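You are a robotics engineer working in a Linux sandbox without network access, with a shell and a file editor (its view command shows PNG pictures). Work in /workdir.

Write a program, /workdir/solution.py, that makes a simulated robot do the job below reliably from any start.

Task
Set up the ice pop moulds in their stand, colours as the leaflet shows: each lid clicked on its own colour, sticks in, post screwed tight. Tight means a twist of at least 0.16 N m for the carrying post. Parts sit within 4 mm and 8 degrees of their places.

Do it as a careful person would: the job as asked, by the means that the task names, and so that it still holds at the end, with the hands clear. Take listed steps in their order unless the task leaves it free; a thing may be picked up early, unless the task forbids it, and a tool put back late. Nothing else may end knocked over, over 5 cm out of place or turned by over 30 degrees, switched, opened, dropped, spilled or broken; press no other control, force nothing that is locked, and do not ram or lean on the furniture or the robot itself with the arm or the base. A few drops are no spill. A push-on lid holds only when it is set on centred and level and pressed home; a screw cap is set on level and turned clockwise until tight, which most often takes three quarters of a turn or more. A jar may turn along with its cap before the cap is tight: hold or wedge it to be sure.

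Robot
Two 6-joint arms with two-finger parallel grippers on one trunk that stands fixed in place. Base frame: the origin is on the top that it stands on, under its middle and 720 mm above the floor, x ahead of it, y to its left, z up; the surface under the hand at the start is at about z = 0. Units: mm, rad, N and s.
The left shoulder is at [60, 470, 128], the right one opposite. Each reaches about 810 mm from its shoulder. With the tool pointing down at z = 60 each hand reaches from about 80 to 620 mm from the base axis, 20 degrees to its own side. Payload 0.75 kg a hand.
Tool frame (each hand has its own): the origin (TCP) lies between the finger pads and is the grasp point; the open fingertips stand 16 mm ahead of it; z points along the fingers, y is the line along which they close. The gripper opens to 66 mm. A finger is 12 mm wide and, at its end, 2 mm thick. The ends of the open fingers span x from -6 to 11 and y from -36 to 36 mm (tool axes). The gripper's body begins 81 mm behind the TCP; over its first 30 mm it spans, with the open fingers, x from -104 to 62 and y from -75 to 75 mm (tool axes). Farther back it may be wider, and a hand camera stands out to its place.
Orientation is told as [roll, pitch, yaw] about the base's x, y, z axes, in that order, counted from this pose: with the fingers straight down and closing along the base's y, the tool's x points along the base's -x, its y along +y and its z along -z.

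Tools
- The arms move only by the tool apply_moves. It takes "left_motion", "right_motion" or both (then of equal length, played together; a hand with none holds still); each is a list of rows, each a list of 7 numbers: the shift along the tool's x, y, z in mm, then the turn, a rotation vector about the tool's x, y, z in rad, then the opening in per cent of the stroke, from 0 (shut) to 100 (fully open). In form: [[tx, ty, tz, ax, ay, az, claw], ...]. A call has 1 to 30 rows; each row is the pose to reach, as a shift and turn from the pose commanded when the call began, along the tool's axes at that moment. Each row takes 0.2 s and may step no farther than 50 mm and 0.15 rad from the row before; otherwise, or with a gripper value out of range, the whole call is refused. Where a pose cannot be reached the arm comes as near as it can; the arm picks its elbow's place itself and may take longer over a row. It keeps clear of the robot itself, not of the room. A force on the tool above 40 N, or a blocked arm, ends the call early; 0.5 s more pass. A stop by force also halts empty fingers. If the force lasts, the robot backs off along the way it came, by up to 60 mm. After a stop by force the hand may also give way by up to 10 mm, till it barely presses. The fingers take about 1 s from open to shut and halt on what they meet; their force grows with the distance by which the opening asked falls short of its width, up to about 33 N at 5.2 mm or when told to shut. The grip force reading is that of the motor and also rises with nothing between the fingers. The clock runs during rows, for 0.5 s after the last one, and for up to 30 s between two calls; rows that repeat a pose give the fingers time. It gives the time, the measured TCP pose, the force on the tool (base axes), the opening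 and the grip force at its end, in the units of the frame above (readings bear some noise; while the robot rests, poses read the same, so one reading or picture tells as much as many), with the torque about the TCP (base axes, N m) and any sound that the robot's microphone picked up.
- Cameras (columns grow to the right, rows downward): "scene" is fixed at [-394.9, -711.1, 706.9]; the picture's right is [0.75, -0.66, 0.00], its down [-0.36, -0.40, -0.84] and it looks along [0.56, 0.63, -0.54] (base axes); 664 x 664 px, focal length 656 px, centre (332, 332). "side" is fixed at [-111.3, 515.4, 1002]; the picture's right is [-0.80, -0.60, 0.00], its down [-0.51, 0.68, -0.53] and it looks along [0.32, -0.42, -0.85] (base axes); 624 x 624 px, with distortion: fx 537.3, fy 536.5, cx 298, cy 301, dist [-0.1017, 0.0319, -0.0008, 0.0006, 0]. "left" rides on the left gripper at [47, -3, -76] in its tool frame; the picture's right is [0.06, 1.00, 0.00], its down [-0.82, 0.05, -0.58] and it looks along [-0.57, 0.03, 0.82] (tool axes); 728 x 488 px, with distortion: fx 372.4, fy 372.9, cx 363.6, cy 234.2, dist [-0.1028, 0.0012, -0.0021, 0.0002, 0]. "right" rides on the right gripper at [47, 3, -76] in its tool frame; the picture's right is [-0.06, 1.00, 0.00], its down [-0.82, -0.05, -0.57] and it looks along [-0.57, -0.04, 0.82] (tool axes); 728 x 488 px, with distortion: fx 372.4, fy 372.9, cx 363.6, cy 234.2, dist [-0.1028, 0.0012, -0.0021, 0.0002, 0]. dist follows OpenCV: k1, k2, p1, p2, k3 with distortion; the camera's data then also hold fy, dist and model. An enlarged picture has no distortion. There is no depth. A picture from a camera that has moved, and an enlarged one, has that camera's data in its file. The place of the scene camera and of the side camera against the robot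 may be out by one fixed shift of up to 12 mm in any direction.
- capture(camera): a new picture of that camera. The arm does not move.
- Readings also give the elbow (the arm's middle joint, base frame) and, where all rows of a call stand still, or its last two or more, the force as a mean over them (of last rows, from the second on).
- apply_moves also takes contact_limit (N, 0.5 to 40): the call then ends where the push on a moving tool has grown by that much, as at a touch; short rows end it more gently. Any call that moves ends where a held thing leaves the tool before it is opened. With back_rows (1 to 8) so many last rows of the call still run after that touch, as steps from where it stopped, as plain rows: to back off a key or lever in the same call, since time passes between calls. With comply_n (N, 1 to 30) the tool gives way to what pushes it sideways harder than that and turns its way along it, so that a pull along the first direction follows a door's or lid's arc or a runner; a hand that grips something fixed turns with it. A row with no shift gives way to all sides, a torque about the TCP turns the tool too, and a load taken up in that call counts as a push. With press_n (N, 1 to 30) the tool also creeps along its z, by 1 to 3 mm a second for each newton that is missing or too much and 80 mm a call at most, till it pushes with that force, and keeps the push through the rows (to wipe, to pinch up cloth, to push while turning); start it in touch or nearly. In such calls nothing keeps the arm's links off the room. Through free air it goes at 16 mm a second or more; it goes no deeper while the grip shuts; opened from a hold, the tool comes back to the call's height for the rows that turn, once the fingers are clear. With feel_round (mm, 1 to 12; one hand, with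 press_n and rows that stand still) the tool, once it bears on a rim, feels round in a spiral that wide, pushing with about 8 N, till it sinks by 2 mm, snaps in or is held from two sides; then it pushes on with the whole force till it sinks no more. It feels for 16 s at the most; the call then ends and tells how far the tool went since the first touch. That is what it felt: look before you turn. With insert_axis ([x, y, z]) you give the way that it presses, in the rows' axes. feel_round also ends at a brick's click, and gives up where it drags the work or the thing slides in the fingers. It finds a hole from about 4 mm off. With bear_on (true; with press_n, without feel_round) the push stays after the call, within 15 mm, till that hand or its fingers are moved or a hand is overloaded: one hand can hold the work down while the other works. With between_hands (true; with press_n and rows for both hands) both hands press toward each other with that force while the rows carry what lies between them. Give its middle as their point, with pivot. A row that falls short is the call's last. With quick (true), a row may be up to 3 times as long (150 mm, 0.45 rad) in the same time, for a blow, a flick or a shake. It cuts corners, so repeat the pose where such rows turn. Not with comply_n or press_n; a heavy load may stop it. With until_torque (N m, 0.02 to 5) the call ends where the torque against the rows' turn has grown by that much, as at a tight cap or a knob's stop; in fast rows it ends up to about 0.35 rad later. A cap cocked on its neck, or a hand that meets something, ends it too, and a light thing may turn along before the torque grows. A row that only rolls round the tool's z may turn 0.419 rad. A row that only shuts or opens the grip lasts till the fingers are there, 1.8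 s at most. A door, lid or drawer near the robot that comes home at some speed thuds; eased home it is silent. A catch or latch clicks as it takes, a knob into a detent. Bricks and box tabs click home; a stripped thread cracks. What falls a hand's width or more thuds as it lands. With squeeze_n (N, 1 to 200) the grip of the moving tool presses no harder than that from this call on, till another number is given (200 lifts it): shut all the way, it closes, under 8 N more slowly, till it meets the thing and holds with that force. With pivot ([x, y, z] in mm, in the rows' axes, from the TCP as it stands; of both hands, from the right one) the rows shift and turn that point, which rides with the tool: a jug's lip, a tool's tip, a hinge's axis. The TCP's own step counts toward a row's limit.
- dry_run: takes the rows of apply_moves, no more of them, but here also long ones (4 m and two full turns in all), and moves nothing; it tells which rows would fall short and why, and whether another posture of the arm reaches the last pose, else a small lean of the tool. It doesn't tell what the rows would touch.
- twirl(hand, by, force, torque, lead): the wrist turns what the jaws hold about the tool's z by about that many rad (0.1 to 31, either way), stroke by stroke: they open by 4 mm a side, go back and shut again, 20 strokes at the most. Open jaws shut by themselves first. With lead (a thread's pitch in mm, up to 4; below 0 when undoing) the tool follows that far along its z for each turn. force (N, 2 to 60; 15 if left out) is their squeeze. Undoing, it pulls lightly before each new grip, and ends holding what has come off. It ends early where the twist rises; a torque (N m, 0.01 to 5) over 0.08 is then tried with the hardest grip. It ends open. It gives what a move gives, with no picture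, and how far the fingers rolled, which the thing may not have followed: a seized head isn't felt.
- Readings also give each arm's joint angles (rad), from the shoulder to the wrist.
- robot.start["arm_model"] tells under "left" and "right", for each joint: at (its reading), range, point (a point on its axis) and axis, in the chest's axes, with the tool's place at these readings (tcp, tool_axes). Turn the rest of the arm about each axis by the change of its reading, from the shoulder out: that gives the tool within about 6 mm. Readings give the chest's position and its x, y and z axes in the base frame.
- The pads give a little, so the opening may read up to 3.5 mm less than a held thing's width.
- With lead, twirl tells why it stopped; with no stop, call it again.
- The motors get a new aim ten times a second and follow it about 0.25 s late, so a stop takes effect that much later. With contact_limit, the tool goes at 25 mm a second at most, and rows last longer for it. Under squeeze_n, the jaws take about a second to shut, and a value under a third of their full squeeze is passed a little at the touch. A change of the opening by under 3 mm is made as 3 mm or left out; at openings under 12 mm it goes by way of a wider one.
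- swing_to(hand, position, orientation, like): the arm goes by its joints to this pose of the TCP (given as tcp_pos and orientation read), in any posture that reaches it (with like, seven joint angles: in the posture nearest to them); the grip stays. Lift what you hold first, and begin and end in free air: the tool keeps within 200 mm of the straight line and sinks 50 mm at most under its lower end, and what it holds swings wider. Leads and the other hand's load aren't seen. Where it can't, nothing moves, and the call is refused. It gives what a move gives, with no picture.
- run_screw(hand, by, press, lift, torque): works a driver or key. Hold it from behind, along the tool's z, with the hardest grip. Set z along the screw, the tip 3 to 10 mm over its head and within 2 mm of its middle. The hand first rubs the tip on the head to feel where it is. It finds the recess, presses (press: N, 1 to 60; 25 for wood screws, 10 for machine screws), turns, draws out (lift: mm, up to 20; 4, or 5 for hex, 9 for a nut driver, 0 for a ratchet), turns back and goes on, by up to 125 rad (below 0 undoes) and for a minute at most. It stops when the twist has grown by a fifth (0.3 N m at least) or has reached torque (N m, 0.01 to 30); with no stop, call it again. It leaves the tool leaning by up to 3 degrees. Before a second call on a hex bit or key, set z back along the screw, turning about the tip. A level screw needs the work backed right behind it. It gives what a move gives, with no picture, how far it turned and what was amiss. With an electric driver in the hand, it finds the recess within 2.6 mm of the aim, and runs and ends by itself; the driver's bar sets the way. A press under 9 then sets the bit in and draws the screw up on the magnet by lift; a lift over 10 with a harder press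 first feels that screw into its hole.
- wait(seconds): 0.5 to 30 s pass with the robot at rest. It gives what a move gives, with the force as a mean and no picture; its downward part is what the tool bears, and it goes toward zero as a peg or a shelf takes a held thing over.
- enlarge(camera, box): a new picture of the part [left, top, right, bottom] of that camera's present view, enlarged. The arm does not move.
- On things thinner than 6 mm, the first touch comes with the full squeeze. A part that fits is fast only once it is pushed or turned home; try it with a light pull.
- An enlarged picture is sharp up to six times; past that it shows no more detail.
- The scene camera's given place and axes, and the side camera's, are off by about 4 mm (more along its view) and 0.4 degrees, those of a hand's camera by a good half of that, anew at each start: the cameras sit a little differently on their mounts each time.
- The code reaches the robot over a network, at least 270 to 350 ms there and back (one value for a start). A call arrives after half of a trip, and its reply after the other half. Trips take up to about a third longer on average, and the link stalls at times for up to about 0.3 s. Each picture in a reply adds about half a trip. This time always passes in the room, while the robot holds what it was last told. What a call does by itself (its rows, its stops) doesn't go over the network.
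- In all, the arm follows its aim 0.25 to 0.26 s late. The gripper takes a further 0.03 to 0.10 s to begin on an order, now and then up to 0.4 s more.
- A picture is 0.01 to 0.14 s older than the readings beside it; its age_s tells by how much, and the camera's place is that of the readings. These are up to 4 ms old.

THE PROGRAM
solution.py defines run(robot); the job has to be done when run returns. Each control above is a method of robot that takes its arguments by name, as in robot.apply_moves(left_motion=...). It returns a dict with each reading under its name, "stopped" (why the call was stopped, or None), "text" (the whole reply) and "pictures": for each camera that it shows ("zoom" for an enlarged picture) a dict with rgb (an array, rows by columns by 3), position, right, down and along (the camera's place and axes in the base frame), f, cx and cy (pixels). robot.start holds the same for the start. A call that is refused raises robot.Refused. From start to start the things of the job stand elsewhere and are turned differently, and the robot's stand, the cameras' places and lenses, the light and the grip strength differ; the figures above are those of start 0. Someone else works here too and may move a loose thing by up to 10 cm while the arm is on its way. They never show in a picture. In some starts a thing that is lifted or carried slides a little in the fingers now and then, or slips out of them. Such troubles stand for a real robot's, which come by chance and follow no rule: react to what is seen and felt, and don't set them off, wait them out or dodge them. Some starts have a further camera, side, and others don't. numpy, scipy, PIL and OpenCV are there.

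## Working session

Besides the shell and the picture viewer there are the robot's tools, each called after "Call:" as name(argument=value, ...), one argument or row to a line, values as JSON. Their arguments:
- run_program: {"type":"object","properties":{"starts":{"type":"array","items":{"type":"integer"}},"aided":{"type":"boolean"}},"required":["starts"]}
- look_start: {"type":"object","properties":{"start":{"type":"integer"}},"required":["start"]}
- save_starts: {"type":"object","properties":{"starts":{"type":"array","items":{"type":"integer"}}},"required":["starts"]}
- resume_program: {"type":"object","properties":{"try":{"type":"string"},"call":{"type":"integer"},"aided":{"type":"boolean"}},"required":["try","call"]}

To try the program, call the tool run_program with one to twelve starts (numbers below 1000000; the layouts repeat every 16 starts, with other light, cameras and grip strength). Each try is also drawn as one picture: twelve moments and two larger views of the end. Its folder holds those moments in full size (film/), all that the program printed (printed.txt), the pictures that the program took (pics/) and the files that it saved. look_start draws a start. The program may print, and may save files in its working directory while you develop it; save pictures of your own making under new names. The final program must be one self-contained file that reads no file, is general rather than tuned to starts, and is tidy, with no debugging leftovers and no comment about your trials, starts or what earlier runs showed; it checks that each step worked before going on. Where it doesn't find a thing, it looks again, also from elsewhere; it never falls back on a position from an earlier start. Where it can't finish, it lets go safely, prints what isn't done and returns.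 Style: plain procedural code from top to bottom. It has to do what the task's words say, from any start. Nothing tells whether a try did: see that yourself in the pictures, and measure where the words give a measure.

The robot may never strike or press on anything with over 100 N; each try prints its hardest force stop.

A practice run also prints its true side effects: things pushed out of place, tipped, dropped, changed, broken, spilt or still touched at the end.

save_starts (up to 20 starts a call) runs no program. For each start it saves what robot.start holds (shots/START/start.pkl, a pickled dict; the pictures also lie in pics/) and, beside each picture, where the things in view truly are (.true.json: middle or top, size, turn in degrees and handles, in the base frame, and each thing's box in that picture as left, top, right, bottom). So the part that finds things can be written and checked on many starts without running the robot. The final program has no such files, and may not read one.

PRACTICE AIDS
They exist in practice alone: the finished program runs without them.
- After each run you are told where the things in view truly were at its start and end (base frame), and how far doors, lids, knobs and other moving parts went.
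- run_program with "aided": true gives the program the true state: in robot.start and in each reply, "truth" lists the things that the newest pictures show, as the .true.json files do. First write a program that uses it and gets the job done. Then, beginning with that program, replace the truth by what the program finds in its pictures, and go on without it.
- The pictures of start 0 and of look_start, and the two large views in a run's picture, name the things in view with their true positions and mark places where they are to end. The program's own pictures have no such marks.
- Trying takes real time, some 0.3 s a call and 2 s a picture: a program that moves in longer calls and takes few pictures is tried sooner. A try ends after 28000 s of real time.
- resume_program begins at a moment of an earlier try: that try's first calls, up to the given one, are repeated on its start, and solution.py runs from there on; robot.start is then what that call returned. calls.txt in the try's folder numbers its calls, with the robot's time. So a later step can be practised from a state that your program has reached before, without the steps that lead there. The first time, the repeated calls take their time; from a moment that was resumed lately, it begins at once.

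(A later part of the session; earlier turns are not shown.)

```bash
cd /workdir; cat src/c_shape.py src/d_models.py src/e_see.py
```

```text
# ---------------------------------------------------------------- shapes

def ring(a, b, z, r=0.0, x=0.0, y=0.0, steps=4):
    """A level rectangle with half sides a and b and corner radius r."""
    points = []
    for k, (i, j) in enumerate(((1, 1), (-1, 1), (-1, -1), (1, -1))):
        for t in (k + np.linspace(0, 1, steps + 1 if r else 1)) * np.pi / 2:
            points.append((x + i * (a - r) + r * np.cos(t), y + j * (b - r) + r * np.sin(t), z))
    return np.array(points)


def circle(r, z, x=0.0, y=0.0, n=24):
    t = np.arange(n) * 2 * np.pi / n
    return np.c_[x + r * np.cos(t), y + r * np.sin(t), np.full(n, float(z))]


def box(x0, x1, y0, y1, z0, z1):
    return np.array(list(itertools.product((x0, x1), (y0, y1), (z0, z1))), float)


def turned(*sections, x=0.0, y=0.0, n=16):
    """A round solid from its (radius, height) sections."""
    return np.vstack([circle(r, z, x, y, n) for r, z in sections])


def creases(points):
    """The planes of a convex solid, and its edges with the normals of their two faces."""
    hull = ConvexHull(points)
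    normals = hull.equations[:, :3]
    edges = [(points[np.delete(corners, n)], (normals[i], normals[j]))
             for i, corners in enumerate(hull.simplices) for n, j in enumerate(hull.neighbors[i])
             if j > i and normals[i] @ normals[j] < 0.999999]
    return np.unique(hull.equations.round(4), axis=0), edges


def shape(solids, rims=(), bulk=None, plain=()):
    """A shape from convex solids (point sets) and the rims of the holes in their tops.

    A rim is (points, sharp); the far side of a rim that is not sharp is not looked for.
    The bulk is what can be bumped into, and the plain solids lack the thing's colour.
    """
    planes, edges = [], []
    for k, points in enumerate(solids):
        sides, lines = creases(points)
        planes.append(sides)
        edges += [(ends, faces, k, points.mean(0), False) for ends, faces in lines]
    for points, sharp in rims:
        for a, b in zip(points, np.roll(points, -1, 0)):
            wall = unit(np.cross(UP, b - a))
            edges.append(((a, b), (UP, wall), -1, (a + b) / 2 - wall, sharp))
    form = dict(zip(("ends", "faces", "owner", "inner", "sharp"), map(np.array, zip(*edges))))
    hulls = [creases(points) for points in bulk or solids]
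    skin = np.vstack([np.linspace(a, b, int(norm(a - b) / 6) + 2) for _, lines in hulls for (a, b), _ in lines])
    corners = np.vstack(bulk or solids)
    middle = (corners.min(0) + corners.max(0)) / 2
    form.update(planes=planes, painted=~np.isin(form["owner"], plain), bulk=[sides for sides, _ in hulls],
                skin=skin[np.unique((skin / 4).round(), axis=0, return_index=True)[1]], corners=corners,
                paint=np.vstack([points for k, points in enumerate(bulk or solids) if k not in plain]),
                box=(corners.min(0), corners.max(0)), middle=middle, radius=norm(corners - middle, axis=1).max())
    return form


def distance(form, T, P, most=30.0):
    """How far the nearest of the points P stays from a shape at the pose T, up to a limit."""
    P = apply(inv(T), P)
    P = P[((P > form["box"][0] - most) & (P < form["box"][1] + most)).all(1)]
    return min([most] + [(P @ planes[:, :3].T + planes[:, 3]).max(1).min() for planes in form["bulk"] if len(P)])


def gap(form, T, other, U):
    A, B = apply(T, form["corners"]), apply(U, other["corners"])
    if (A.min(0) > B.max(0) + 30).any() or (B.min(0) > A.max(0) + 30).any():
        return 30.0
    return min(distance(form, T, apply(U, other["skin"])), distance(other, U, apply(T, form["skin"])))


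def resting(form, *down):
    """The pose in which a shape lies on the face nearest to that direction, its middle over the origin."""
    normals = ConvexHull(form["corners"]).equations[:, :3]
    face = normals[(normals @ down).argmax()]
    axis = np.cross(face, -UP) if abs(face[2]) < 0.999 else np.array([1.0, 0, 0])
    R = Rotation.from_rotvec(unit(axis) * angle(face, -UP)).as_matrix()
    x, y, _ = R @ form["middle"]
    return pose(R, (-x, -y, -(form["corners"] @ R[2]).min()))


# ---------------------------------------------------------------- the things

def stick_solids(x=0.0, y=0.0, z=0.0):
    top = [(9.8 * np.cos(t), side, 98.2 + 9.8 * np.sin(t)) for t in np.linspace(0, np.pi, 9) for side in (-3.9, 3.9)]
    blade = [ring(2.9, 1.5, 0), ring(5.45, 1.5, 5), ring(5.45, 1.5, 65)]
    return [np.vstack([ring(9.8, 3.9, 65), top]) + (x, y, z), np.vstack(blade) + (x, y, z)]


def tray_like(a, b, z, x, y, sharp):
    return [(ring(a, b, z, 0, i * x, j * y), sharp) for j in (-1, 1) for i in (1, 0, -1)]


PLATE, FLOOR, MOULD_SEAT, MOULD_TOP, LID_PLUG, STICK_BLADE = 59.0, 5.0, 8.0, 88.0, 7.0, 65.0
SLOTS = [shift(85 * i, 40 * j, MOULD_SEAT) for j in (-1, 1) for i in (1, 0, -1)]
STICK_SEATS = [shift(45 * i, 22 * j, 7) for i in (-1, 0, 1) for j in (-1, 1)]
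LEAFLET_LEAN = pose(rot_y(np.radians(30)))
PANEL = apply(LEAFLET_LEAN, [(0, -126 + 43 * i, 65 - 21 * j) for j in (-1, 1) for i in (1, 0, -1)] + [(0, -126, 65)])

LID_CAP = np.vstack([ring(27.35, 15.35, LID_PLUG, 6.3), ring(27.25, 15.25, 17, 6.3)])
FLANGE = np.vstack([ring(27.6, 15.6, 84, 6.3), ring(27.5, 15.5, MOULD_TOP, 6.3)])
STUD = turned((3.9, PLATE), (3.9, PLATE + 11), (3, PLATE + 12), n=12)
BLOCK = box(-115, 75, -40, 40, 0, 41)
SHEET = apply(LEAFLET_LEAN, box(0, 0.5, -210, 210, 0, 300))
MOULD_BODY = np.vstack([ring(21, 8.4, 0, 3.3), ring(22, 9.4, 1, 4.3), ring(25, 13, 84, 4.3)])
LID_SEAT = shift(0, 0, MOULD_TOP - LID_PLUG)
STICK_SEAT = shift(0, 0, 17 - STICK_BLADE)
FORMS = dict(
    capped=shape([MOULD_BODY, np.vstack([FLANGE, apply(LID_SEAT, LID_CAP)])],
                 [(apply(LID_SEAT, ring(7.4, 3.45, 17, 1, steps=2)), False)]),
    mould=shape([MOULD_BODY, FLANGE], [(ring(23, 11, MOULD_TOP, 1, steps=2), True)]),
    lid=shape([LID_CAP], [(ring(7.4, 3.45, 17, 1, steps=2), False)],
              [LID_CAP, np.vstack([ring(21, 9, 0), ring(22.5, 10.5, LID_PLUG)])]),
    stick=shape(stick_solids()),
    post=shape([turned((8, 0), (8, 98)), turned((8, 98), (15, 102), (15, 120.3), (12, 124))], plain=[0]),
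    stand=shape([box(-135, 135, -70, 70, PLATE - 0.3, PLATE), box(-134.5, 134.5, -69, 69, FLOOR - 0.3, FLOOR), STUD]
                + [turned((4.8, FLOOR), (4.8, PLATE - 3), x=125 * i, y=60 * j, n=12) for i in (-1, 1) for j in (-1, 1)],
                tray_like(25.1, 13.3, PLATE, 85, 40, False), [box(-135, 135, -70, 70, 0, PLATE), STUD]),
    block=shape([BLOCK], [(circle(9, 41, -90, 0, 12), True)] + [(ring(6, 2.5, 41, 0, *T[:2, 3]), True) for T in STICK_SEATS]),
    tray=shape([box(-107, 107, -62, 62, 0, 23)], tray_like(23.4, 11.5, 23, 69.5, 35, True)),
    leaflet=shape([SHEET], bulk=[np.vstack([SHEET, [(192, -210, 0), (192, 210, 0)]])]),
    robot=shape([turned((58, 0), (58, 50), (36, 110), n=12), np.vstack([circle(26, 100, n=8), circle(26, 580, -150, n=8)])]
                + [turned((110, 0), (110, 90), x=66, y=y) for y in (-470, 470)]
                + [turned((72, 0), (72, 170), x=60, y=y, n=8) for y in (-470, 470)]))
RESTS = {kind: [resting(FORMS[kind], *down) for down in ways] for kind, ways in dict(
    mould=((0, 0, -1), (0, 1, -0.08), (1, 0, -0.07), (0, 0, 1)), lid=((0, 0, -1), (0, 1, 0), (0, 0, 1)),
    post=((1, 0, -0.07), (0, 0, 1)), stick=((0, 1, 0),)).items()}
FULL_BLOCK = shape([BLOCK] + [s for T in STICK_SEATS for s in stick_solids(*T[:3, 3])], [(circle(9, 41, -90, 0, 12), True)])


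def finger(opening, side, sections):
    """A finger from its sections: (z, least x, most x, inner face, outer face)."""
    return np.array([(x, side * (opening / 2 + y), z) for z, x0, x1, y0, y1 in sections for x in (x0, x1) for y in (y0, y1)])


FINGER_TIP = ((16, -1, 9, -0.07, 1.75), (-50, -25, 22, 6.65, 30.9))
FINGER = ((16, -2, 10, 0, 2), (-31, -18.5, 19, 4.7, 23.5), (-51, -26, 27, 6.7, 27.5), (-73, -28, 29, 8, 27.5))
HAND_BODY = [box(-21, 19, -76, 76, -110, -73), box(-41, 30, -76, 76, -110, -86), box(18, 62, -13, 13, -110, -72),
             box(-118, -38, -24, 24, -140, -91), turned((40, -110), (40, -235), n=8)]


@functools.lru_cache(None)
def finger_shape(opening):
    return shape([finger(opening, side, FINGER) for side in (-1, 1)])


@functools.lru_cache(None)
def hand_shape(opening):
    return shape([finger(opening, side, FINGER) for side in (-1, 1)] + HAND_BODY)


STICKS = ["stick %d" % (k + 1) for k in range(6)]

things = {}
lost = {}
done = set()


def add_thing(name, kind, T, colour=None, host=None):
    """Enter a thing; T is its seat in the frame of its host, if it has one."""
    things[name] = dict(kind=kind, form=FORMS[kind], T=things[host]["T"] @ T if host else T, colour=colour, host=host, seat=T)


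def move_thing(name, T):
    """Give a thing a new pose; what sits in it goes along."""
    change = T @ inv(things[name]["T"])
    things[name]["T"] = T
    for other, thing in things.items():
        if thing["host"] == name:
            move_thing(other, change @ thing["T"])


def lose(name, fallen):
    """Note that a part is no longer where it was, and whether it fell."""
    lost[name] = dict(things.pop(name), fallen=fallen, searches=0)
    done.discard(name)


def guests(name):
    return [other for other, thing in things.items() if thing["host"] == name]


def rides_on(name, host):
    return name is not None and (name == host or rides_on(things[name]["host"], host))


# ---------------------------------------------------------------- pictures

HUES = dict(red=(-1, 15, 0.40), orange=(27, 14, 0.40), yellow=(52, 13, 0.30),
            green=(122, 42, 0.24), blue=(212, 26, 0.24), purple=(274, 28, 0.24))

fixed_cameras = {}
open_views = {}
maps = {}
view_numbers = itertools.count()


def remembered(make):
    """Keep the latest maps that a function makes from views."""
    def recall(view, *more):
        key = (make, view["number"], more)
        maps[key] = maps.pop(key) if key in maps else make(view, *more)
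        if len(maps) > 50:
            del maps[next(iter(maps))]
        return maps[key]
    return recall


def camera_pose(picture):
    U, _, V = np.linalg.svd(np.c_[picture["right"], picture["down"], picture["along"]])
    return pose(U @ V, picture["position"])


def make_view(picture, camera):
    """A picture, made ready for fitting; for a hand's camera with the arm's readings."""
    view = dict(camera=camera, number=next(view_numbers), T=camera_pose(picture), rgb=picture["rgb"],
                size=np.array(picture["rgb"].shape[1::-1]),
                f=np.array([picture["f"], picture.get("fy", picture["f"])]), c=np.array([picture["cx"], picture["cy"]]),
                dist=np.array(picture.get("dist", np.zeros(5)), float))
    if camera in HANDS:
        view.update(read=arms[camera]["read"], width=arms[camera]["width"])
    return correct_view(view)


def correct_view(view):
    """Put the view's camera where the calibration says that it is."""
    camera = view["camera"]
    if camera in HANDS:
        view["tool"] = forward(camera, view["read"] + arms[camera]["offset"])
        view["T"] = view["tool"] @ arms[camera]["mount"]
    else:
        view["T"] = fixed_cameras.setdefault(camera, view["T"])
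    return view


def look(robot, camera):
    return make_view(robot.capture(camera=camera)["pictures"][camera], camera)


def look_closely(robot, hand, P):
    """An enlarged picture of the points P from a hand's camera."""
    view = dict(open_views[hand], T=tool(hand) @ arms[hand]["mount"])
    u, size = pixels(view, P), view["size"]
    half = np.clip((np.ptp(u, axis=0) / size).max() / 2 + 0.03, 0.2, 0.5) * size
    middle = np.clip((u.max(0) + u.min(0)) / 2, half, size - half)
    box = np.r_[middle - half, middle + half].round().astype(int).tolist()
    return make_view(robot.enlarge(camera=hand, box=box)["pictures"]["zoom"], hand)


def project(view, P):
    """Pixels of points that are given in the camera's frame."""
    z = np.maximum(P[..., 2], 1.0)
    x, y = P[..., 0] / z, P[..., 1] / z
    k1, k2, p1, p2, k3 = view["dist"].tolist()
    r2 = np.minimum(x * x + y * y, 2.5)
    k = 1 + r2 * (k1 + r2 * (k2 + r2 * k3))
    u = x * k + 2 * p1 * x * y + p2 * (r2 + 2 * x * x)
    v = y * k + 2 * p2 * x * y + p1 * (r2 + 2 * y * y)
    (fx, fy), (cx, cy) = view["f"].tolist(), view["c"].tolist()
    return np.stack([u * fx + cx, v * fy + cy], -1)


def pixels(view, P):
    return project(view, apply(inv(view["T"]), P))


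def in_picture(view, P, border=4):
    P = apply(inv(view["T"]), P)
    u = project(view, P)
    return (P[..., 2] > 15) & (u > border).all(-1) & (u < view["size"] - 1 - border).all(-1)


def rays(view, u):
    K = np.array([[view["f"][0], 0, view["c"][0]], [0, view["f"][1], view["c"][1]], [0, 0, 1]])
    xy = cv2.undistortPoints(np.array(u, float).reshape(-1, 1, 2), K, view["dist"])[:, 0]
    return unit(np.c_[xy, np.ones(len(xy))]) @ view["T"][:3, :3].T


def at_height(view, u, z):
    d = rays(view, u)
    return view["T"][:3, 3] + d * ((z - view["T"][2, 3]) / np.minimum(d[:, 2], -0.02))[:, None]


def lookup(image, u):
    u = np.ascontiguousarray(u, np.float32)
    return cv2.remap(image, u, None, cv2.INTER_LINEAR, borderMode=cv2.BORDER_CONSTANT)


def smooth(view):
    return cv2.GaussianBlur(view["rgb"].astype(np.float32), (0, 0), 0.8)


@remembered
def lab_map(view):
    return cv2.transform(smooth(view), np.array([[1 / 3, 1 / 3, 1 / 3], [1, -1, 0], [0.5, 0.5, -1]]))


@remembered
def warmth_map(view):
    """How much redder than green each pixel is, whether lit or shaded."""
    lab = lab_map(view)
    return cv2.blur(lab[..., 1] / (lab[..., 0] + 25), (3, 3))


@remembered
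def hsv_map(view):
    return cv2.split(cv2.cvtColor(smooth(view), cv2.COLOR_RGB2HSV))


@remembered
def colour_map(view, colour, ease=0.0):
    """How well each pixel has that colour, from 0 to 1; with ease, paler pixels count too."""
    h, s, v = hsv_map(view)
    if colour == "dark":
        m = np.clip((0.64 - v / np.percentile(v[::4, ::4], 88)) / 0.12, 0, 1) * np.clip((32 - s * v) / 10, 0, 1)
    else:
        hue, width, least = HUES[colour]
        off = abs((h - hue + 180) % 360 - 180) - 25 * ease
        m = np.clip((width - off) / 4 + 0.5, 0, 1) * np.clip((s - least + ease) / 0.12, 0, 1) * np.clip((s * v - 10) / 10, 0, 1)
    return m.astype(np.float32)


def clear_map(view):
    """1 where the robot does not hide the table."""
    if "clear" not in view:
        if view["camera"] in HANDS:
            mask = np.zeros(view["size"][::-1], np.uint8)
            skin = finger_shape(round(view["width"]))["skin"]
            for side in (-1, 1):
                u = pixels(view, apply(view["tool"], skin[(skin[:, 1] * side > 0) & (skin[:, 2] > -60)]))
                cv2.fillConvexPoly(mask, cv2.convexHull(u.astype(np.int32)), 1)
        else:
            mask = cv2.morphologyEx((colour_map(view, "dark") > 0.5).astype(np.uint8), cv2.MORPH_OPEN, np.ones((21, 21)))
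        view["clear"] = 1 - cv2.dilate(mask, np.ones((9, 9)))
    return view["clear"]


def at_points(view, image, P):
    """The values of a view's map at the points P."""
    return lookup(image, pixels(view, P).reshape(-1, P.shape[-2], 2)).reshape(P.shape[:-1])


def visible(view, P):
    return in_picture(view, P) * at_points(view, clear_map(view), P).astype(float)


def edge_tensor(lab):
    """How the edges run at each pixel, as a normalised structure tensor."""
    lab = cv2.GaussianBlur(lab, (0, 0), 1.0)
    gx, gy = cv2.Sobel(lab, cv2.CV_32F, 1, 0) / 8, cv2.Sobel(lab, cv2.CV_32F, 0, 1) / 8
    A = np.dstack([(gx * gx).sum(2), (gx * gy).sum(2), (gy * gy).sum(2)])
    return A / (A[..., :1] + A[..., 2:] + 7)


@remembered
def edge_map(view, blur):
    return cv2.GaussianBlur(edge_map(view, 0), (0, 0), blur) if blur else edge_tensor(lab_map(view))


def edge_strength(A, n):
    """The share of an edge that runs across the normal n, less that of other edges."""
    return A[..., 0] * (n[..., 0] ** 2 - 0.4) + 2 * A[..., 1] * n[..., 0] * n[..., 1] + A[..., 2] * (n[..., 1] ** 2 - 0.4)


def behind(planes, eye, P, margin):
    """Which of the points P a convex solid, grown by the margin, hides from the eye."""
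    start = planes[:, :3] @ eye + planes[:, 3] - margin
    slope = (P - eye) @ planes[:, :3].T
    t = -start / np.where(abs(slope) < 1e-9, 1e-9, slope)
    enter = np.where(slope < 0, t, 0).max(1)
    leave = np.where(slope >= 0, t, 1).min(1)
    return enter < np.minimum(leave, 1)


def hidden(eye, P, screens):
    """Which points are hidden by any of the screens, each (shape, pose, margin)."""
    out = np.zeros(len(P), bool)
    way = P - eye
    length = norm(way, axis=1)
    for form, T, margin in screens:
        to_middle = apply(T, form["middle"]) - eye
        along = np.clip(way @ to_middle / length, 0, length)
        near = ~out & (norm(way * (along / length)[:, None] - to_middle, axis=1) < form["radius"] + margin)
        if near.any():
            back = inv(T)
            for planes in form["bulk"]:
                out[near] |= behind(planes, apply(back, eye), apply(back, P[near]), margin)
    return out


def outline(view, form, T, screens=(), most=260, share=1.0):
    """The visible edge points of a shape at the pose T, in the shape's own frame."""
    C = inv(view["T"]) @ T
    eye = inv(C)[:3, 3]
    ends, owner = form["ends"], form["owner"]
    facing = np.einsum("ijk,ik->ij", form["faces"], unit(eye - ends.mean(1)))
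    rim = (facing[:, 0] > 0.15) & (form["sharp"] | (facing[:, 1] < 0.1))
    index = np.flatnonzero(np.where(owner < 0, rim, facing[:, 0] * facing[:, 1] <= 0))
    u = project(view, apply(C, ends[index]))
    lengths = np.minimum(norm(u[:, 1] - u[:, 0], axis=1), 900)
    step = max(3.0, share * lengths.sum() / most)
    reach = np.cumsum(lengths)
    at = np.arange(step / 2, reach[-1], step)
    k = np.searchsorted(reach, at)
    t = ((reach[k] - at) / lengths[k])[:, None]
    index = index[k]
    X = ends[index, 0] * (1 - t) + ends[index, 1] * t
    across = unit(np.cross(ends[index, 1] - ends[index, 0], X - eye))
    across *= np.sign(((X - form["inner"][index]) * across).sum(1))[:, None]
    keep = (in_picture if view["camera"] in HANDS else visible)(view, apply(T, X)) > 0.5
    solo = owner[index] >= 0
    for k, planes in enumerate(form["planes"]):
        other = owner[index] != k
        keep &= ~(other & behind(planes, eye, X + 0.3 * across, -0.1))
        solo &= ~(other & behind(planes, eye, X + 1.0 * across + unit(X - eye) * 400, 0))
    if keep.any():
        keep[keep] = ~hidden(view["T"][:3, 3], apply(T, X[keep]), screens)
    if share == 1 and step > 4 and keep.mean() < 0.4:
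        return outline(view, form, T, screens, most, keep.mean() + 0.02)
    return dict(X=X[keep], along=unit(np.cross(X - eye, across))[keep], solo=solo[keep],
                painted=form["painted"][index[keep]], scale=view["f"][0] / norm(X - eye, axis=1)[keep], whole=len(X))


def edge_pixels(view, C, edge):
    """Pixels and outward normals of edge points; C holds one or more poses in the camera's frame."""
    X = np.stack([edge["X"], edge["X"] + 0.2 * edge["along"]]).astype(np.float32)
    C = C.astype(np.float32)
    u, ahead = (project(view, P @ np.swapaxes(C[..., :3, :3], -1, -2) + C[..., None, :3, 3]) for P in X)
    du, dv = np.moveaxis(ahead - u, -1, 0)
    return u, np.stack([dv, -du], -1) / (np.hypot(du, dv) + 1e-6)[..., None]


def match_edges(view, C, edge, colour, reach):
    """For each edge point the likeliest edge in the picture, within reach pixels across it."""
    u, n = edge_pixels(view, C, edge)
    s = np.arange(-reach - 1.5, reach + 1.6, 0.5)
    grid = u[:, None] + s[None, :, None] * n[:, None]
    t = n[:, None, ::-1] * [1, -1]
    profile = sum(lookup(lab_map(view), grid + k * t) for k in (-2, -1, 0, 1, 2)) / 5
    g = norm(profile[:, 4:] - profile[:, :-4], axis=2)
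    s, grid = s[2:-2], grid[:, 2:-2]
    score = np.sqrt(np.minimum(g, 60)) * np.exp(-0.5 * (s / (reach + 0.5)) ** 2)
    score *= (g >= np.roll(g, 1, 1)) & (g >= np.roll(g, -1, 1)) & (g > 4)
    score *= (grid > 3).all(-1) & (grid < view["size"] - 4).all(-1)
    score[:, [0, -1]] = 0
    if colour:
        score *= (lookup(colour_map(view, colour, 0.17), grid - 2.5 * n[:, None]) > 0.4) | ~edge["painted"][:, None]
    if colour in HUES:
        score *= 1 - 0.8 * edge["solo"][:, None] * lookup(colour_map(view, colour), grid + 2.5 * n[:, None])
    best = score.argmax(1).clip(1, len(s) - 2)
    rows = np.arange(len(u))
    a, b, c = g[rows, best - 1], g[rows, best], g[rows, best + 1]
    offset = s[best] + np.clip(0.25 * (a - c) / np.minimum(a - 2 * b + c, -1e-6), -0.3, 0.3)
    weight = np.minimum(b / 14, 1) * (score[rows, best] > 0)
    return u + offset[:, None] * n, n, weight


def twists(x):
    T = np.tile(np.eye(4), (len(x), 1, 1))
    T[:, :3, :3] = Rotation.from_rotvec(x[:, 3:]).as_matrix()
    T[:, :3, 3] = x[:, :3]
    return T


def outline_score(view, edge, u, n, colour, blur):
    """For each set of pixels u, how much of an outline lies on edges and has the colour just inside."""
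    score = edge_strength(lookup(edge_map(view, round(blur)), u), n).sum(1) * (1 + blur / 3)
    if colour:
        M = colour_map(view, colour)
        step = (1.5 + 1.5 * blur) * n
        score += (lookup(M, u - step) - lookup(M, u + step) * edge["solo"]) @ edge["painted"] * 0.6
    if colour == "dark":
        W = warmth_map(view)
        contrast = lookup(W, u + 3 * n) - lookup(W, u - 5 * edge["scale"][:, None] * n)
        score += np.clip(contrast / 0.06, -1, 1) @ ~edge["painted"] * 0.6
    return score


def search(views, form, colour, T, pivot, sigma, screens, start):
    """The twist about the pivot, within a few sigma, whose outline lies best on the pictures' edges."""
    rng = np.random.default_rng(0)
    rest = inv(pivot) @ T
    pool, spread = start[None], 1.2
    for stage in range(4):
        x = pool[rng.integers(len(pool), size=700)] + rng.normal(size=(700, 6)) * sigma * spread
        x[:len(pool)] = pool
        poses = pivot @ twists(x) @ rest
        score, count = np.zeros(len(x)), 0
        for view, around in zip(views, screens):
            edge = outline(view, form, poses[0], around, 110)
            if len(edge["X"]) < 4:
                continue
            u, n = edge_pixels(view, inv(view["T"]) @ poses, edge)
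            blur = np.clip(np.median(norm(u - u[0], axis=2)) * 0.16, 1, 6) if stage == 0 else max(1, 3 - stage)
            score += outline_score(view, edge, u, n, colour, blur)
            count += len(edge["X"])
        score = score / max(count, 1) - (0.002 * (x / sigma) ** 2 + 0.0004 * (x / sigma) ** 4).sum(1)
        pool = x[np.argsort(-score)[:(14, 8, 4, 1)[stage]]]
        spread *= 0.42
    return pool[0]


def fit(views, form, colour, T, pivot, sigma, screens, coarse=True, reaches=(6, 4, 3, 2, 2)):
    """Fit a shape's pose to the views, from the guess T.

    The pose may differ from the guess by a twist about the pivot with deviations sigma.
    It gives the pose, the share of the visible outline that was found, and how sure each part of the twist is.
    """
    sigma = np.array(sigma, float)
    rest = inv(pivot) @ T
    x = search(views, form, colour, T, pivot, sigma, screens, np.zeros(6)) if coarse else np.zeros(6)
    nudges = np.r_[np.zeros((1, 6)), np.diag([0.05] * 3 + [0.0005] * 3)]
    result = dict(T=T, quality=0.0, count=0, seen=0.0, info=np.zeros((6, 6)), x=x)
    for reach in reaches:
        found, whole = [], 0
        for view, around in zip(views, screens):
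            now = pivot @ twist(x) @ rest
            edge = outline(view, form, now, around)
            whole += edge["whole"]
            if len(edge["X"]) >= 4:
                found.append((view, edge["X"]) + match_edges(view, inv(view["T"]) @ now, edge, colour, reach))
        if not found:
            return result
        weight = np.concatenate([f[4] for f in found])
        for _ in range(3):
            poses = pivot @ twists(x + nudges) @ rest
            gaps = []
            for view, X, target, n, _ in found:
                C = inv(view["T"]) @ poses
                gaps.append(((project(view, X @ np.swapaxes(C[:, :3, :3], 1, 2) + C[:, None, :3, 3]) - target) * n).sum(2))
            gaps = np.hstack(gaps)
            J = (gaps[1:] - gaps[0]).T / nudges[1:].sum(1)
            w = weight / (1 + (gaps[0] / (0.35 * reach)) ** 2) * min(1, 40 / len(weight)) / 0.6 ** 2
            info = (J * w[:, None]).T @ J
            x = x - np.linalg.solve(info + np.diag(sigma ** -2), J.T @ (w * gaps[0]) + x / sigma ** 2)
        good = (weight > 0) & (abs(gaps[0]) < 1.3)
        result = dict(T=pivot @ twist(x) @ rest, quality=float(good.mean()), count=int(good.sum()),
                      seen=len(good) / whole, info=info, x=x)
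    return result
```

```bash
cd /workdir; cat src/f_find.py src/g_travel.py
```

```text
# ---------------------------------------------------------------- finding things

CELL = 3.0
TABLE = np.stack(np.meshgrid(np.arange(-60, 700, CELL), np.arange(-630, 630, CELL), [0.0]), -1)[:, :, 0]


def screens_for(view, but=()):
    """What may hide things in a view: the fingers and the other known things."""
    screens = [(t["form"], t["T"], 2.0) for name, t in things.items() if name not in but]
    if view["camera"] in HANDS:
        screens.append((finger_shape(round(view["width"])), view["tool"], 1.0))
    return screens


def middle_of(name):
    return apply(things[name]["T"], things[name]["form"]["middle"])


def overhead_edges(views, z):
    """The views' edges, laid onto the level plane at height z and averaged."""
    total, weight = 0, 0.7
    for view in views:
        P = TABLE + (0, 0, z)
        near = norm(P - view["T"][:3, 3], axis=2) < (600 if view["camera"] in HANDS else 2000)
        seen = cv2.erode((visible(view, P) * near).astype(np.float32), np.ones((5, 5)))[..., None]
        total = total + edge_tensor(lookup(lab_map(view), pixels(view, P))) * seen
        weight = weight + seen
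    return cv2.GaussianBlur(total / weight, (0, 0), 1.0)


def flat_candidates(views, form, z, count):
    """The poses on the table at which the edges of a shape's top, at height z, fit the views best."""
    A = overhead_edges(views, z)
    ends = form["ends"][(abs(form["ends"][:, :, 2] - z) < 0.1).all(1)]
    X = np.vstack([np.linspace(a, b, int(norm(a - b) / CELL) + 1) for a, b in ends])
    N = np.vstack([np.tile(unit(np.cross(UP, b - a)), (int(norm(a - b) / CELL) + 1, 1)) for a, b in ends])
    half = int(norm(X[:, :2], axis=1).max() / CELL) + 2
    best, best_yaw = np.full(A.shape[:2], -1.0), np.zeros(A.shape[:2])
    for yaw in np.radians(np.arange(0, 360, 3)):
        at = (X @ rot_z(yaw).T / CELL + half).round().astype(int)
        score = 0
        for k in range(3):
            kernel = np.zeros((2 * half + 1,) * 2, np.float32)
            np.add.at(kernel, (at[:, 1], at[:, 0]), edge_strength(np.eye(3)[k], N @ rot_z(yaw).T) / len(X))
            score = score + cv2.filter2D(A[..., k], -1, kernel, borderType=cv2.BORDER_CONSTANT)
        best_yaw = np.where(score > best, yaw, best_yaw)
        best = np.maximum(score, best)
    found = []
    for _ in range(count):
        i, j = np.unravel_index(best.argmax(), best.shape)
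        found.append(flat(*TABLE[i, j, :2], best_yaw[i, j]))
        best[max(i - 5, 0):i + 6, max(j - 5, 0):j + 6] = -1
    return found


def fit_alone(view, name, form, T, sigma, colour=None, coarse=True):
    """Fit a thing in one view; sigma is (sideways, up, tilt, turn), about its middle."""
    side, up, tilt, turn = sigma
    return fit([view], form, colour, T, shift(*apply(T, form["middle"])), (side, side, up, tilt, tilt, turn),
               [screens_for(view, [name])], coarse)


def find_flat(views, name, form, z):
    """Find a grey thing with a flat top anywhere on the table; it gives the best fit."""
    fits = []
    for T in flat_candidates(views, form, z, 3):
        P = apply(T, form["corners"])
        for view in sorted(views, key=lambda v: -visible(v, P).sum() / norm(v["T"][:3, 3] - T[:3, 3]) ** 0.5)[:3]:
            fits.append(fit_alone(view, name, form, T, (5, 1, 0.005, 0.03)))
    return max(fits, key=lambda f: f["quality"] * f["seen"] ** 0.5)




def weight_in(view, P, but=()):
    """How much a view tells about the points P: nothing where they are hidden, little from afar."""
    eye = view["T"][:3, 3]
    weight = visible(view, P) * np.clip(330 / norm(P - eye, axis=-1), 0, 1) ** 2
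    if weight.any():
        weight *= ~hidden(eye, P.reshape(-1, 3), screens_for(view, but)).reshape(weight.shape)
    return weight


def colours_at(views, P, colours, but=()):
    """How much of each colour the views show at the points P."""
    total, weight = np.zeros((len(colours),) + P.shape[:-1]), 0.15
    for view in views:
        w = weight_in(view, P, but)
        if w.any():
            total += [w * at_points(view, colour_map(view, colour), P) for colour in colours]
            weight = weight + w
    return total / weight


def best_views(views, name, T, form, count):
    P = apply(T, form["skin"][::len(form["skin"]) // 30 + 1])
    return sorted(views, key=lambda view: -weight_in(view, P, [name]).sum())[:count]


def find_leaflet(views):
    """Find the leaflet by its plan of the stand; it gives the pose, the colours in the slots' order and how sure they are."""
    spot, steps = np.array([500.0, 0, 0]), np.array([8, 8, 0.17])
    for counts in ((16, 55, 3), (4, 4, 5)):
        grid = spot + steps * np.array(list(itertools.product(*[range(-n, n + 1) for n in counts])))
        cells = PANEL - PANEL[6] * (1, 1, 0)
        P = np.einsum("nij,kj->nki", Rotation.from_euler("z", grid[:, 2]).as_matrix(), cells) + grid[:, None] * (1, 1, 0)
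        seen = colours_at(views, P, COLOURS + ("dark",), things)
        best = (seen[:6, :, :6].max(2).sum(0) + seen[6, :, 6]).argmax()
        spot, steps = grid[best], steps / 4
    T = flat(*spot) @ shift(*PANEL[6] * (-1, -1, 0))
    near = best_views(views, "leaflet", T, FORMS["leaflet"], 5)
    T = fit(near, FORMS["leaflet"], None, T, flat(*spot), (4, 4, 0.5, 0.002, 0.002, 0.05), [screens_for(v) for v in near])["T"]
    seen = seen[:6, best, :6]
    order = max(itertools.permutations(range(6)), key=lambda order: seen[order, range(6)].sum())
    return T, [COLOURS[k] for k in order], seen[order, range(6)].min()


def patches(view, colour, ease=0.0):
    """The convex outlines of the patches of a colour."""
    mask = (colour_map(view, colour, ease) > 0.5).astype(np.uint8)
    for step in (cv2.MORPH_OPEN, cv2.MORPH_CLOSE):
        mask = cv2.morphologyEx(mask, step, np.ones((3, 3)))
    contours = cv2.findContours(mask * clear_map(view), cv2.RETR_EXTERNAL, cv2.CHAIN_APPROX_SIMPLE)[0]
    return [cv2.convexHull(c).astype(np.float32) for c in contours if cv2.contourArea(c) > 40]


def vivid_and_pale_patches(view, colour):
    """The patches of a colour, and those that grow by much when glare is allowed for."""
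    vivid = patches(view, colour)
    return vivid + [pale for pale in patches(view, colour, 0.1) if not any(
        cv2.intersectConvexConvex(pale, patch)[0] > 0.75 * cv2.contourArea(pale) for patch in vivid)]


def centroid(polygon):
    m = cv2.moments(polygon)
    return np.array([m["m10"], m["m01"]]) / max(m["m00"], 1e-6)


def supports(view, u, height, but):
    """The levels on which a thing might rest whose middle, that high over its foot, is seen at the pixel u."""
    levels = np.arange(110.0, 0, -1)
    feet = at_height(view, np.tile(u, (len(levels), 1)), levels + height) - (0, 0, height + 0.5)
    inside = np.zeros(len(levels), bool)
    for name, thing in things.items():
        if name not in but and thing["kind"] not in ("robot", "leaflet"):
            P = apply(inv(thing["T"]), feet)
            for planes in thing["form"]["bulk"]:
                inside |= (P @ planes[:, :3].T + planes[:, 3]).max(1) < 0
    return [0.0] + list(levels[inside][:1])


def guesses(view, name, kind, colour, fallen):
    """Resting poses of a thing whose coloured part would look like a patch in the view, each with its likeness."""
    form, out = FORMS[kind], []
    rests = RESTS[kind][:1] if kind == "lid" and not fallen else RESTS[kind]
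    for patch, rest in itertools.product(vivid_and_pale_patches(view, colour), rests):
        paint = apply(rest, form["paint"])
        middle = (paint.min(0) + paint.max(0)) / 2
        area, u = cv2.contourArea(patch), centroid(patch)
        for floor in supports(view, u, middle[2], [name]) if fallen else [0.0]:
            spot = at_height(view, u, floor + middle[2])[0]
            if not (-90 < spot[0] < WALL and abs(spot[1]) < 680):
                continue
            found = []
            for yaw in np.radians(np.arange(0, 180 if abs(rest[2, 2]) > 0.999 else 360, 12)):
                T = pose(rot_z(yaw), spot) @ shift(*-middle)
                hull = cv2.convexHull(pixels(view, apply(T, paint)).astype(np.float32))
                size = cv2.contourArea(hull)
                if not 0.4 < area / size < 2.5:
                    break
                off = u - centroid(hull)
                common = cv2.intersectConvexConvex(hull + off.astype(np.float32), patch)[0]
                found.append((min(common / (area + size - common), 1), shift(*at_height(view, u + off, spot[2])[0] - spot) @ T @ rest))
            out += sorted(found, key=lambda f: -f[0])[:1]
    return [(likeness, T) for likeness, T in out if likeness > 0.55]


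def agreement(views, name, kind, colour, T):
    """How well the views bear out a thing at the pose T: about 1 if it is there."""
    score, count = 0, 8
    for view in views:
        edge = outline(view, FORMS[kind], T, screens_for(view, [name]), 80)
        if len(edge["X"]) >= 4:
            u, n = edge_pixels(view, (inv(view["T"]) @ T)[None], edge)
            score += outline_score(view, edge, u, n, colour, 1.5)[0]
            count += len(edge["X"])
    return score / count


def post_guesses(views, fallen):
    """Poses of the lying post with its knob where the views agree on something dark."""
    rest = RESTS["post"][0]
    knob = apply(rest, (0, 0, 111))
    peaks = []
    for floor in (0, 23, 41, PLATE) if fallen else (0,):
        P = TABLE[::2, ::2] + (0, 0, floor + knob[2])
        dark = cv2.GaussianBlur(colours_at(views, P, ["dark"], ["post"])[0], (0, 0), 1.2)
        dark -= 0.7 * cv2.blur(dark, (13, 13))
        top = (dark == cv2.dilate(dark, np.ones((7, 7)))) & (dark > 0.2)
        peaks += zip(dark[top] - 0.002 * floor, P[top])
    out = []
    for _, spot in sorted(peaks, key=lambda peak: -peak[0])[:4]:
        near = sorted(views, key=lambda view: -weight_in(view, spot + circle(40, 0), ["post"]).sum())[:3]
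        poses = [pose(rot_z(yaw), spot) @ shift(*-knob) @ rest for yaw in np.radians(np.arange(0, 360, 6))]
        out.append(max(poses, key=lambda T: agreement(near, "post", "post", "dark", T)))
    return out


def painted_guesses(views, name, kind, colour, fallen):
    """The likeliest few poses of a coloured part."""
    found = [guess for view in views for guess in guesses(view, name, kind, colour, fallen)]
    if not found:
        return []
    paint = FORMS[kind]["paint"]
    core = 0.3 * paint.mean(0) + 0.7 * paint[::len(paint) // 12]
    filled = colours_at(views, np.array([apply(T, core) for _, T in found]), [colour], [name])[0].mean(1)
    out = []
    for k in np.argsort(-filled * [likeness ** 2 for likeness, _ in found])[:12]:
        T = found[k][1]
        if filled[k] > 0.35 and all(norm(T[:3, 3] - U[:3, 3]) > 8 or angle(T[:3, 2], U[:3, 2]) > 0.3 for U in out):
            out.append(T)
    return out[:4]


def could_rest(name, kind, T):
    """Whether a part could lie so: not in the table or the robot, and flat unless it leans on something."""
    form = FORMS[kind]
    lowest = apply(T, form["corners"])[:, 2].min()
    if lowest < -6 or gap(form, T, FORMS["robot"], np.eye(4)) < -14:
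        return False
    if lowest < 8 and min(angle(T[2, :3], rest[2, :3]) for rest in RESTS[kind]) < 0.12 or kind == "post" and lowest < 8:
        return True
    return min(gap(form, T, t["form"], t["T"]) for other, t in things.items() if other != name) < 4


def find_loose(views, name, kind, colour, fallen=False):
    """Find a loose part; it gives the pose and how well the views agree with it."""
    form, best = FORMS[kind], (None, 0.0)
    for T in post_guesses(views, fallen) if kind == "post" else painted_guesses(views, name, kind, colour, fallen):
        near = best_views(views, name, T, form, 4)
        fits = [fit_alone(near[0], name, form, T, (3, 1, 0.01, 0.15), colour),
                fit(near[:3], form, colour, T, shift(*apply(T, form["middle"])), (6, 6, 8, 0.25, 0.25, 0.25),
                    [screens_for(view, [name]) for view in near])]
        for found, trust in zip(fits, (1.0, 0.7 if kind == "post" else 0.85)):
            if could_rest(name, kind, found["T"]):
                best = max(best, (found["T"], trust * agreement(near, name, kind, colour, found["T"])), key=lambda b: b[1])
        if best[1] > 1.05 and not fallen:
            break
    return best


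# ---------------------------------------------------------------- getting about

WALL = 690.0


def clearance(hand, T, opening, load=None, but=(), load_but=()):
    """The least gap between the things and a hand at the pose T, with its forearm and its load (form, grip)."""
    form = hand_shape(round(opening))
    corners = apply(T, form["corners"])
    forearm = np.linspace(*elbow_and_wrist(hand, joints_for(hand, T)), 12)
    least = min(30.0, 3 * corners[:, 2].min(), WALL - corners[:, 0].max())
    for name, thing in things.items():
        if name in but:
            continue
        least = min(least, gap(form, T, thing["form"], thing["T"]))
        if forearm[:, 2].min() < 330:
            least = min(least, distance(thing["form"], thing["T"], forearm, 65.0) - 35)
        if load and name not in load_but:
            least = min(least, gap(load[0], T @ load[1], thing["form"], thing["T"]))
    return least


def load_of(hand):
    name = arms[hand]["holds"]
    return (things[name]["form"], arms[hand]["grip"]) if name else None


def clearance_now(hand, T):
    arm = arms[hand]
    return clearance(hand, T, max(arm["width"], arm["claw"]), load_of(hand), [n for n in things if rides_on(n, arm["holds"])])


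def raised(hand, T, height):
    """The pose above T at which the hand and its load pass over that height, drawn in until it can be reached."""
    load = load_of(hand)
    low = apply(T, hand_shape(66)["corners"])[:, 2].min()
    if load:
        low = min(low, apply(T @ load[1], load[0]["corners"])[:, 2].min())
    T = shift(0, 0, max(height - low, 0)) @ T
    for _ in range(30):
        q = joints_for(hand, T)
        if leeway(hand, q) > 0:
            break
        out = np.array([np.cos(q[0]), np.sin(q[0]), 0])
        T = shift(*out * (-8 if q[2] < 1.5 else 8)) @ T
    return np.clip(q, LOWEST + arms[hand]["offset"], HIGHEST + arms[hand]["offset"])


def path_margin(hand, path, enough):
    """By how much a joint path keeps clear beyond what is asked: 15 mm, or near its ends what they have."""
    ends = [forward(hand, q) for q in (path[0], path[-1])]
    at_ends = [clearance_now(hand, T) for T in ends]
    worst = np.inf
    for a, b in zip(path, path[1:]):
        count = int(abs(b - a) @ (500, 500, 400, 200, 200, 120) / 25) + 1
        for q in np.linspace(a, b, count + 1)[1:]:
            T = forward(hand, q)
            asked = min([15] + [c - 2 + 0.1 * norm(T[:3, 3] - E[:3, 3]) for c, E in zip(at_ends, ends)])
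            worst = min(worst, clearance_now(hand, T) - asked)
            if worst < enough:
                return worst
    return worst


def go(robot, hand, T):
    """Go to a pose by a way that keeps clear of all known things and passes over loose ones."""
    here, start, goal = tool(hand), joints(hand), joints_for(hand, T)
    ways = [[raised(hand, here, h), raised(hand, T, h)] for h in (125, 165, 210, 270)]
    if norm(here[:2, 3] - T[:2, 3]) < (45 if min(here[2, 3], T[2, 3]) < 125 else 90) and abs(goal - start).max() < 0.5:
        ways.insert(0, [])
    rng = np.random.default_rng(0)
    for _ in range(30):
        via = [shift(*rng.normal(size=2) * 35, 0) @ U for U in (here, blend(here, T, 0.5), T)]
        ways.append([raised(hand, U, rng.uniform(110, 260)) for U in via])
    best, margin = None, -6.0
    for way in ways:
        found = path_margin(hand, [start] + way + [goal], margin)
        if found > margin:
            best, margin = way, found
        if margin >= 0:
            break
    if best is None:
        raise Failed("no clear way for the %s hand" % hand)
    reply = drive(robot, hand, [q for q in best if min(abs(q - start).max(), abs(q - goal).max()) > 0.01] + [goal])
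    check_move(hand, reply, T, 25)


def check_move(hand, reply, T, within):
    if reply["stopped"] or norm(tool(hand)[:3, 3] - T[:3, 3]) > within:
        raise Failed("the %s hand did not get there (%s)" % (hand, reply["stopped"]))


def park(robot, hand):
    T = tool_pose(270, 1.15 * SHOULDERS[hand][1], 270)
    if norm(tool(hand)[:3, 3] - T[:3, 3]) > 40:
        go(robot, hand, T)


def travel(robot, hand, T):
    """Go to a pose once the other hand is out of the way."""
    park(robot, HANDS[1 - HANDS.index(hand)])
    go(robot, hand, T)


@functools.lru_cache(None)
def lookouts(hand):
    """Tool poses, high over the table, from which a hand's camera can look."""
    inward = -np.sign(SHOULDERS[hand][1])
    poses = []
    for r, turn, z, yaw, pitch in itertools.product((220, 310, 400, 480), range(-30, 101, 18), (190, 300),
                                                    range(-135, 136, 45), (-0.4, 0.0, 0.35)):
        a = inward * np.radians(turn)
        x, y = SHOULDERS[hand][:2] + r * np.array([np.cos(a), np.sin(a)])
        T = tool_pose(x, y, z, a + np.radians(yaw), pitch)
        if leeway(hand, joints_for(hand, T)) > 0.05 and apply(T, hand_shape(66)["corners"])[:, 0].max() < 370 + 0.55 * z:
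            poses.append(T)
    return np.array(poses)


def sight(view, P):
    """How well a hand's camera, like that of the view, would see the points P from each lookout."""
    hand = view["camera"]
    cameras = lookouts(hand) @ arms[hand]["mount"]
    way = P[None] - cameras[:, None, :3, 3]
    length = norm(way, axis=2)
    Q = way @ cameras[:, :3, :3]
    seen = lookup(clear_map(view), project(view, Q)) * (Q[..., 2] > 0.6 * length)
    return seen * np.clip((640 - length) / 320, 0, 1) * np.clip(-way[..., 2] / length / 0.35 - 1.2, 0, 1)


def look_out(robot, hand, value):
    """Take a picture from the best-valued lookout that is clear and can be reached."""
    if not arms[hand]["holds"]:
        arms[hand]["claw"] = STROKE
    for k in np.argsort(-value)[:60]:
        if clearance_now(hand, lookouts(hand)[k]) > 29:
            travel(robot, hand, lookouts(hand)[k])
            return k, look(robot, hand)
    raise Failed("no place to look from")
```

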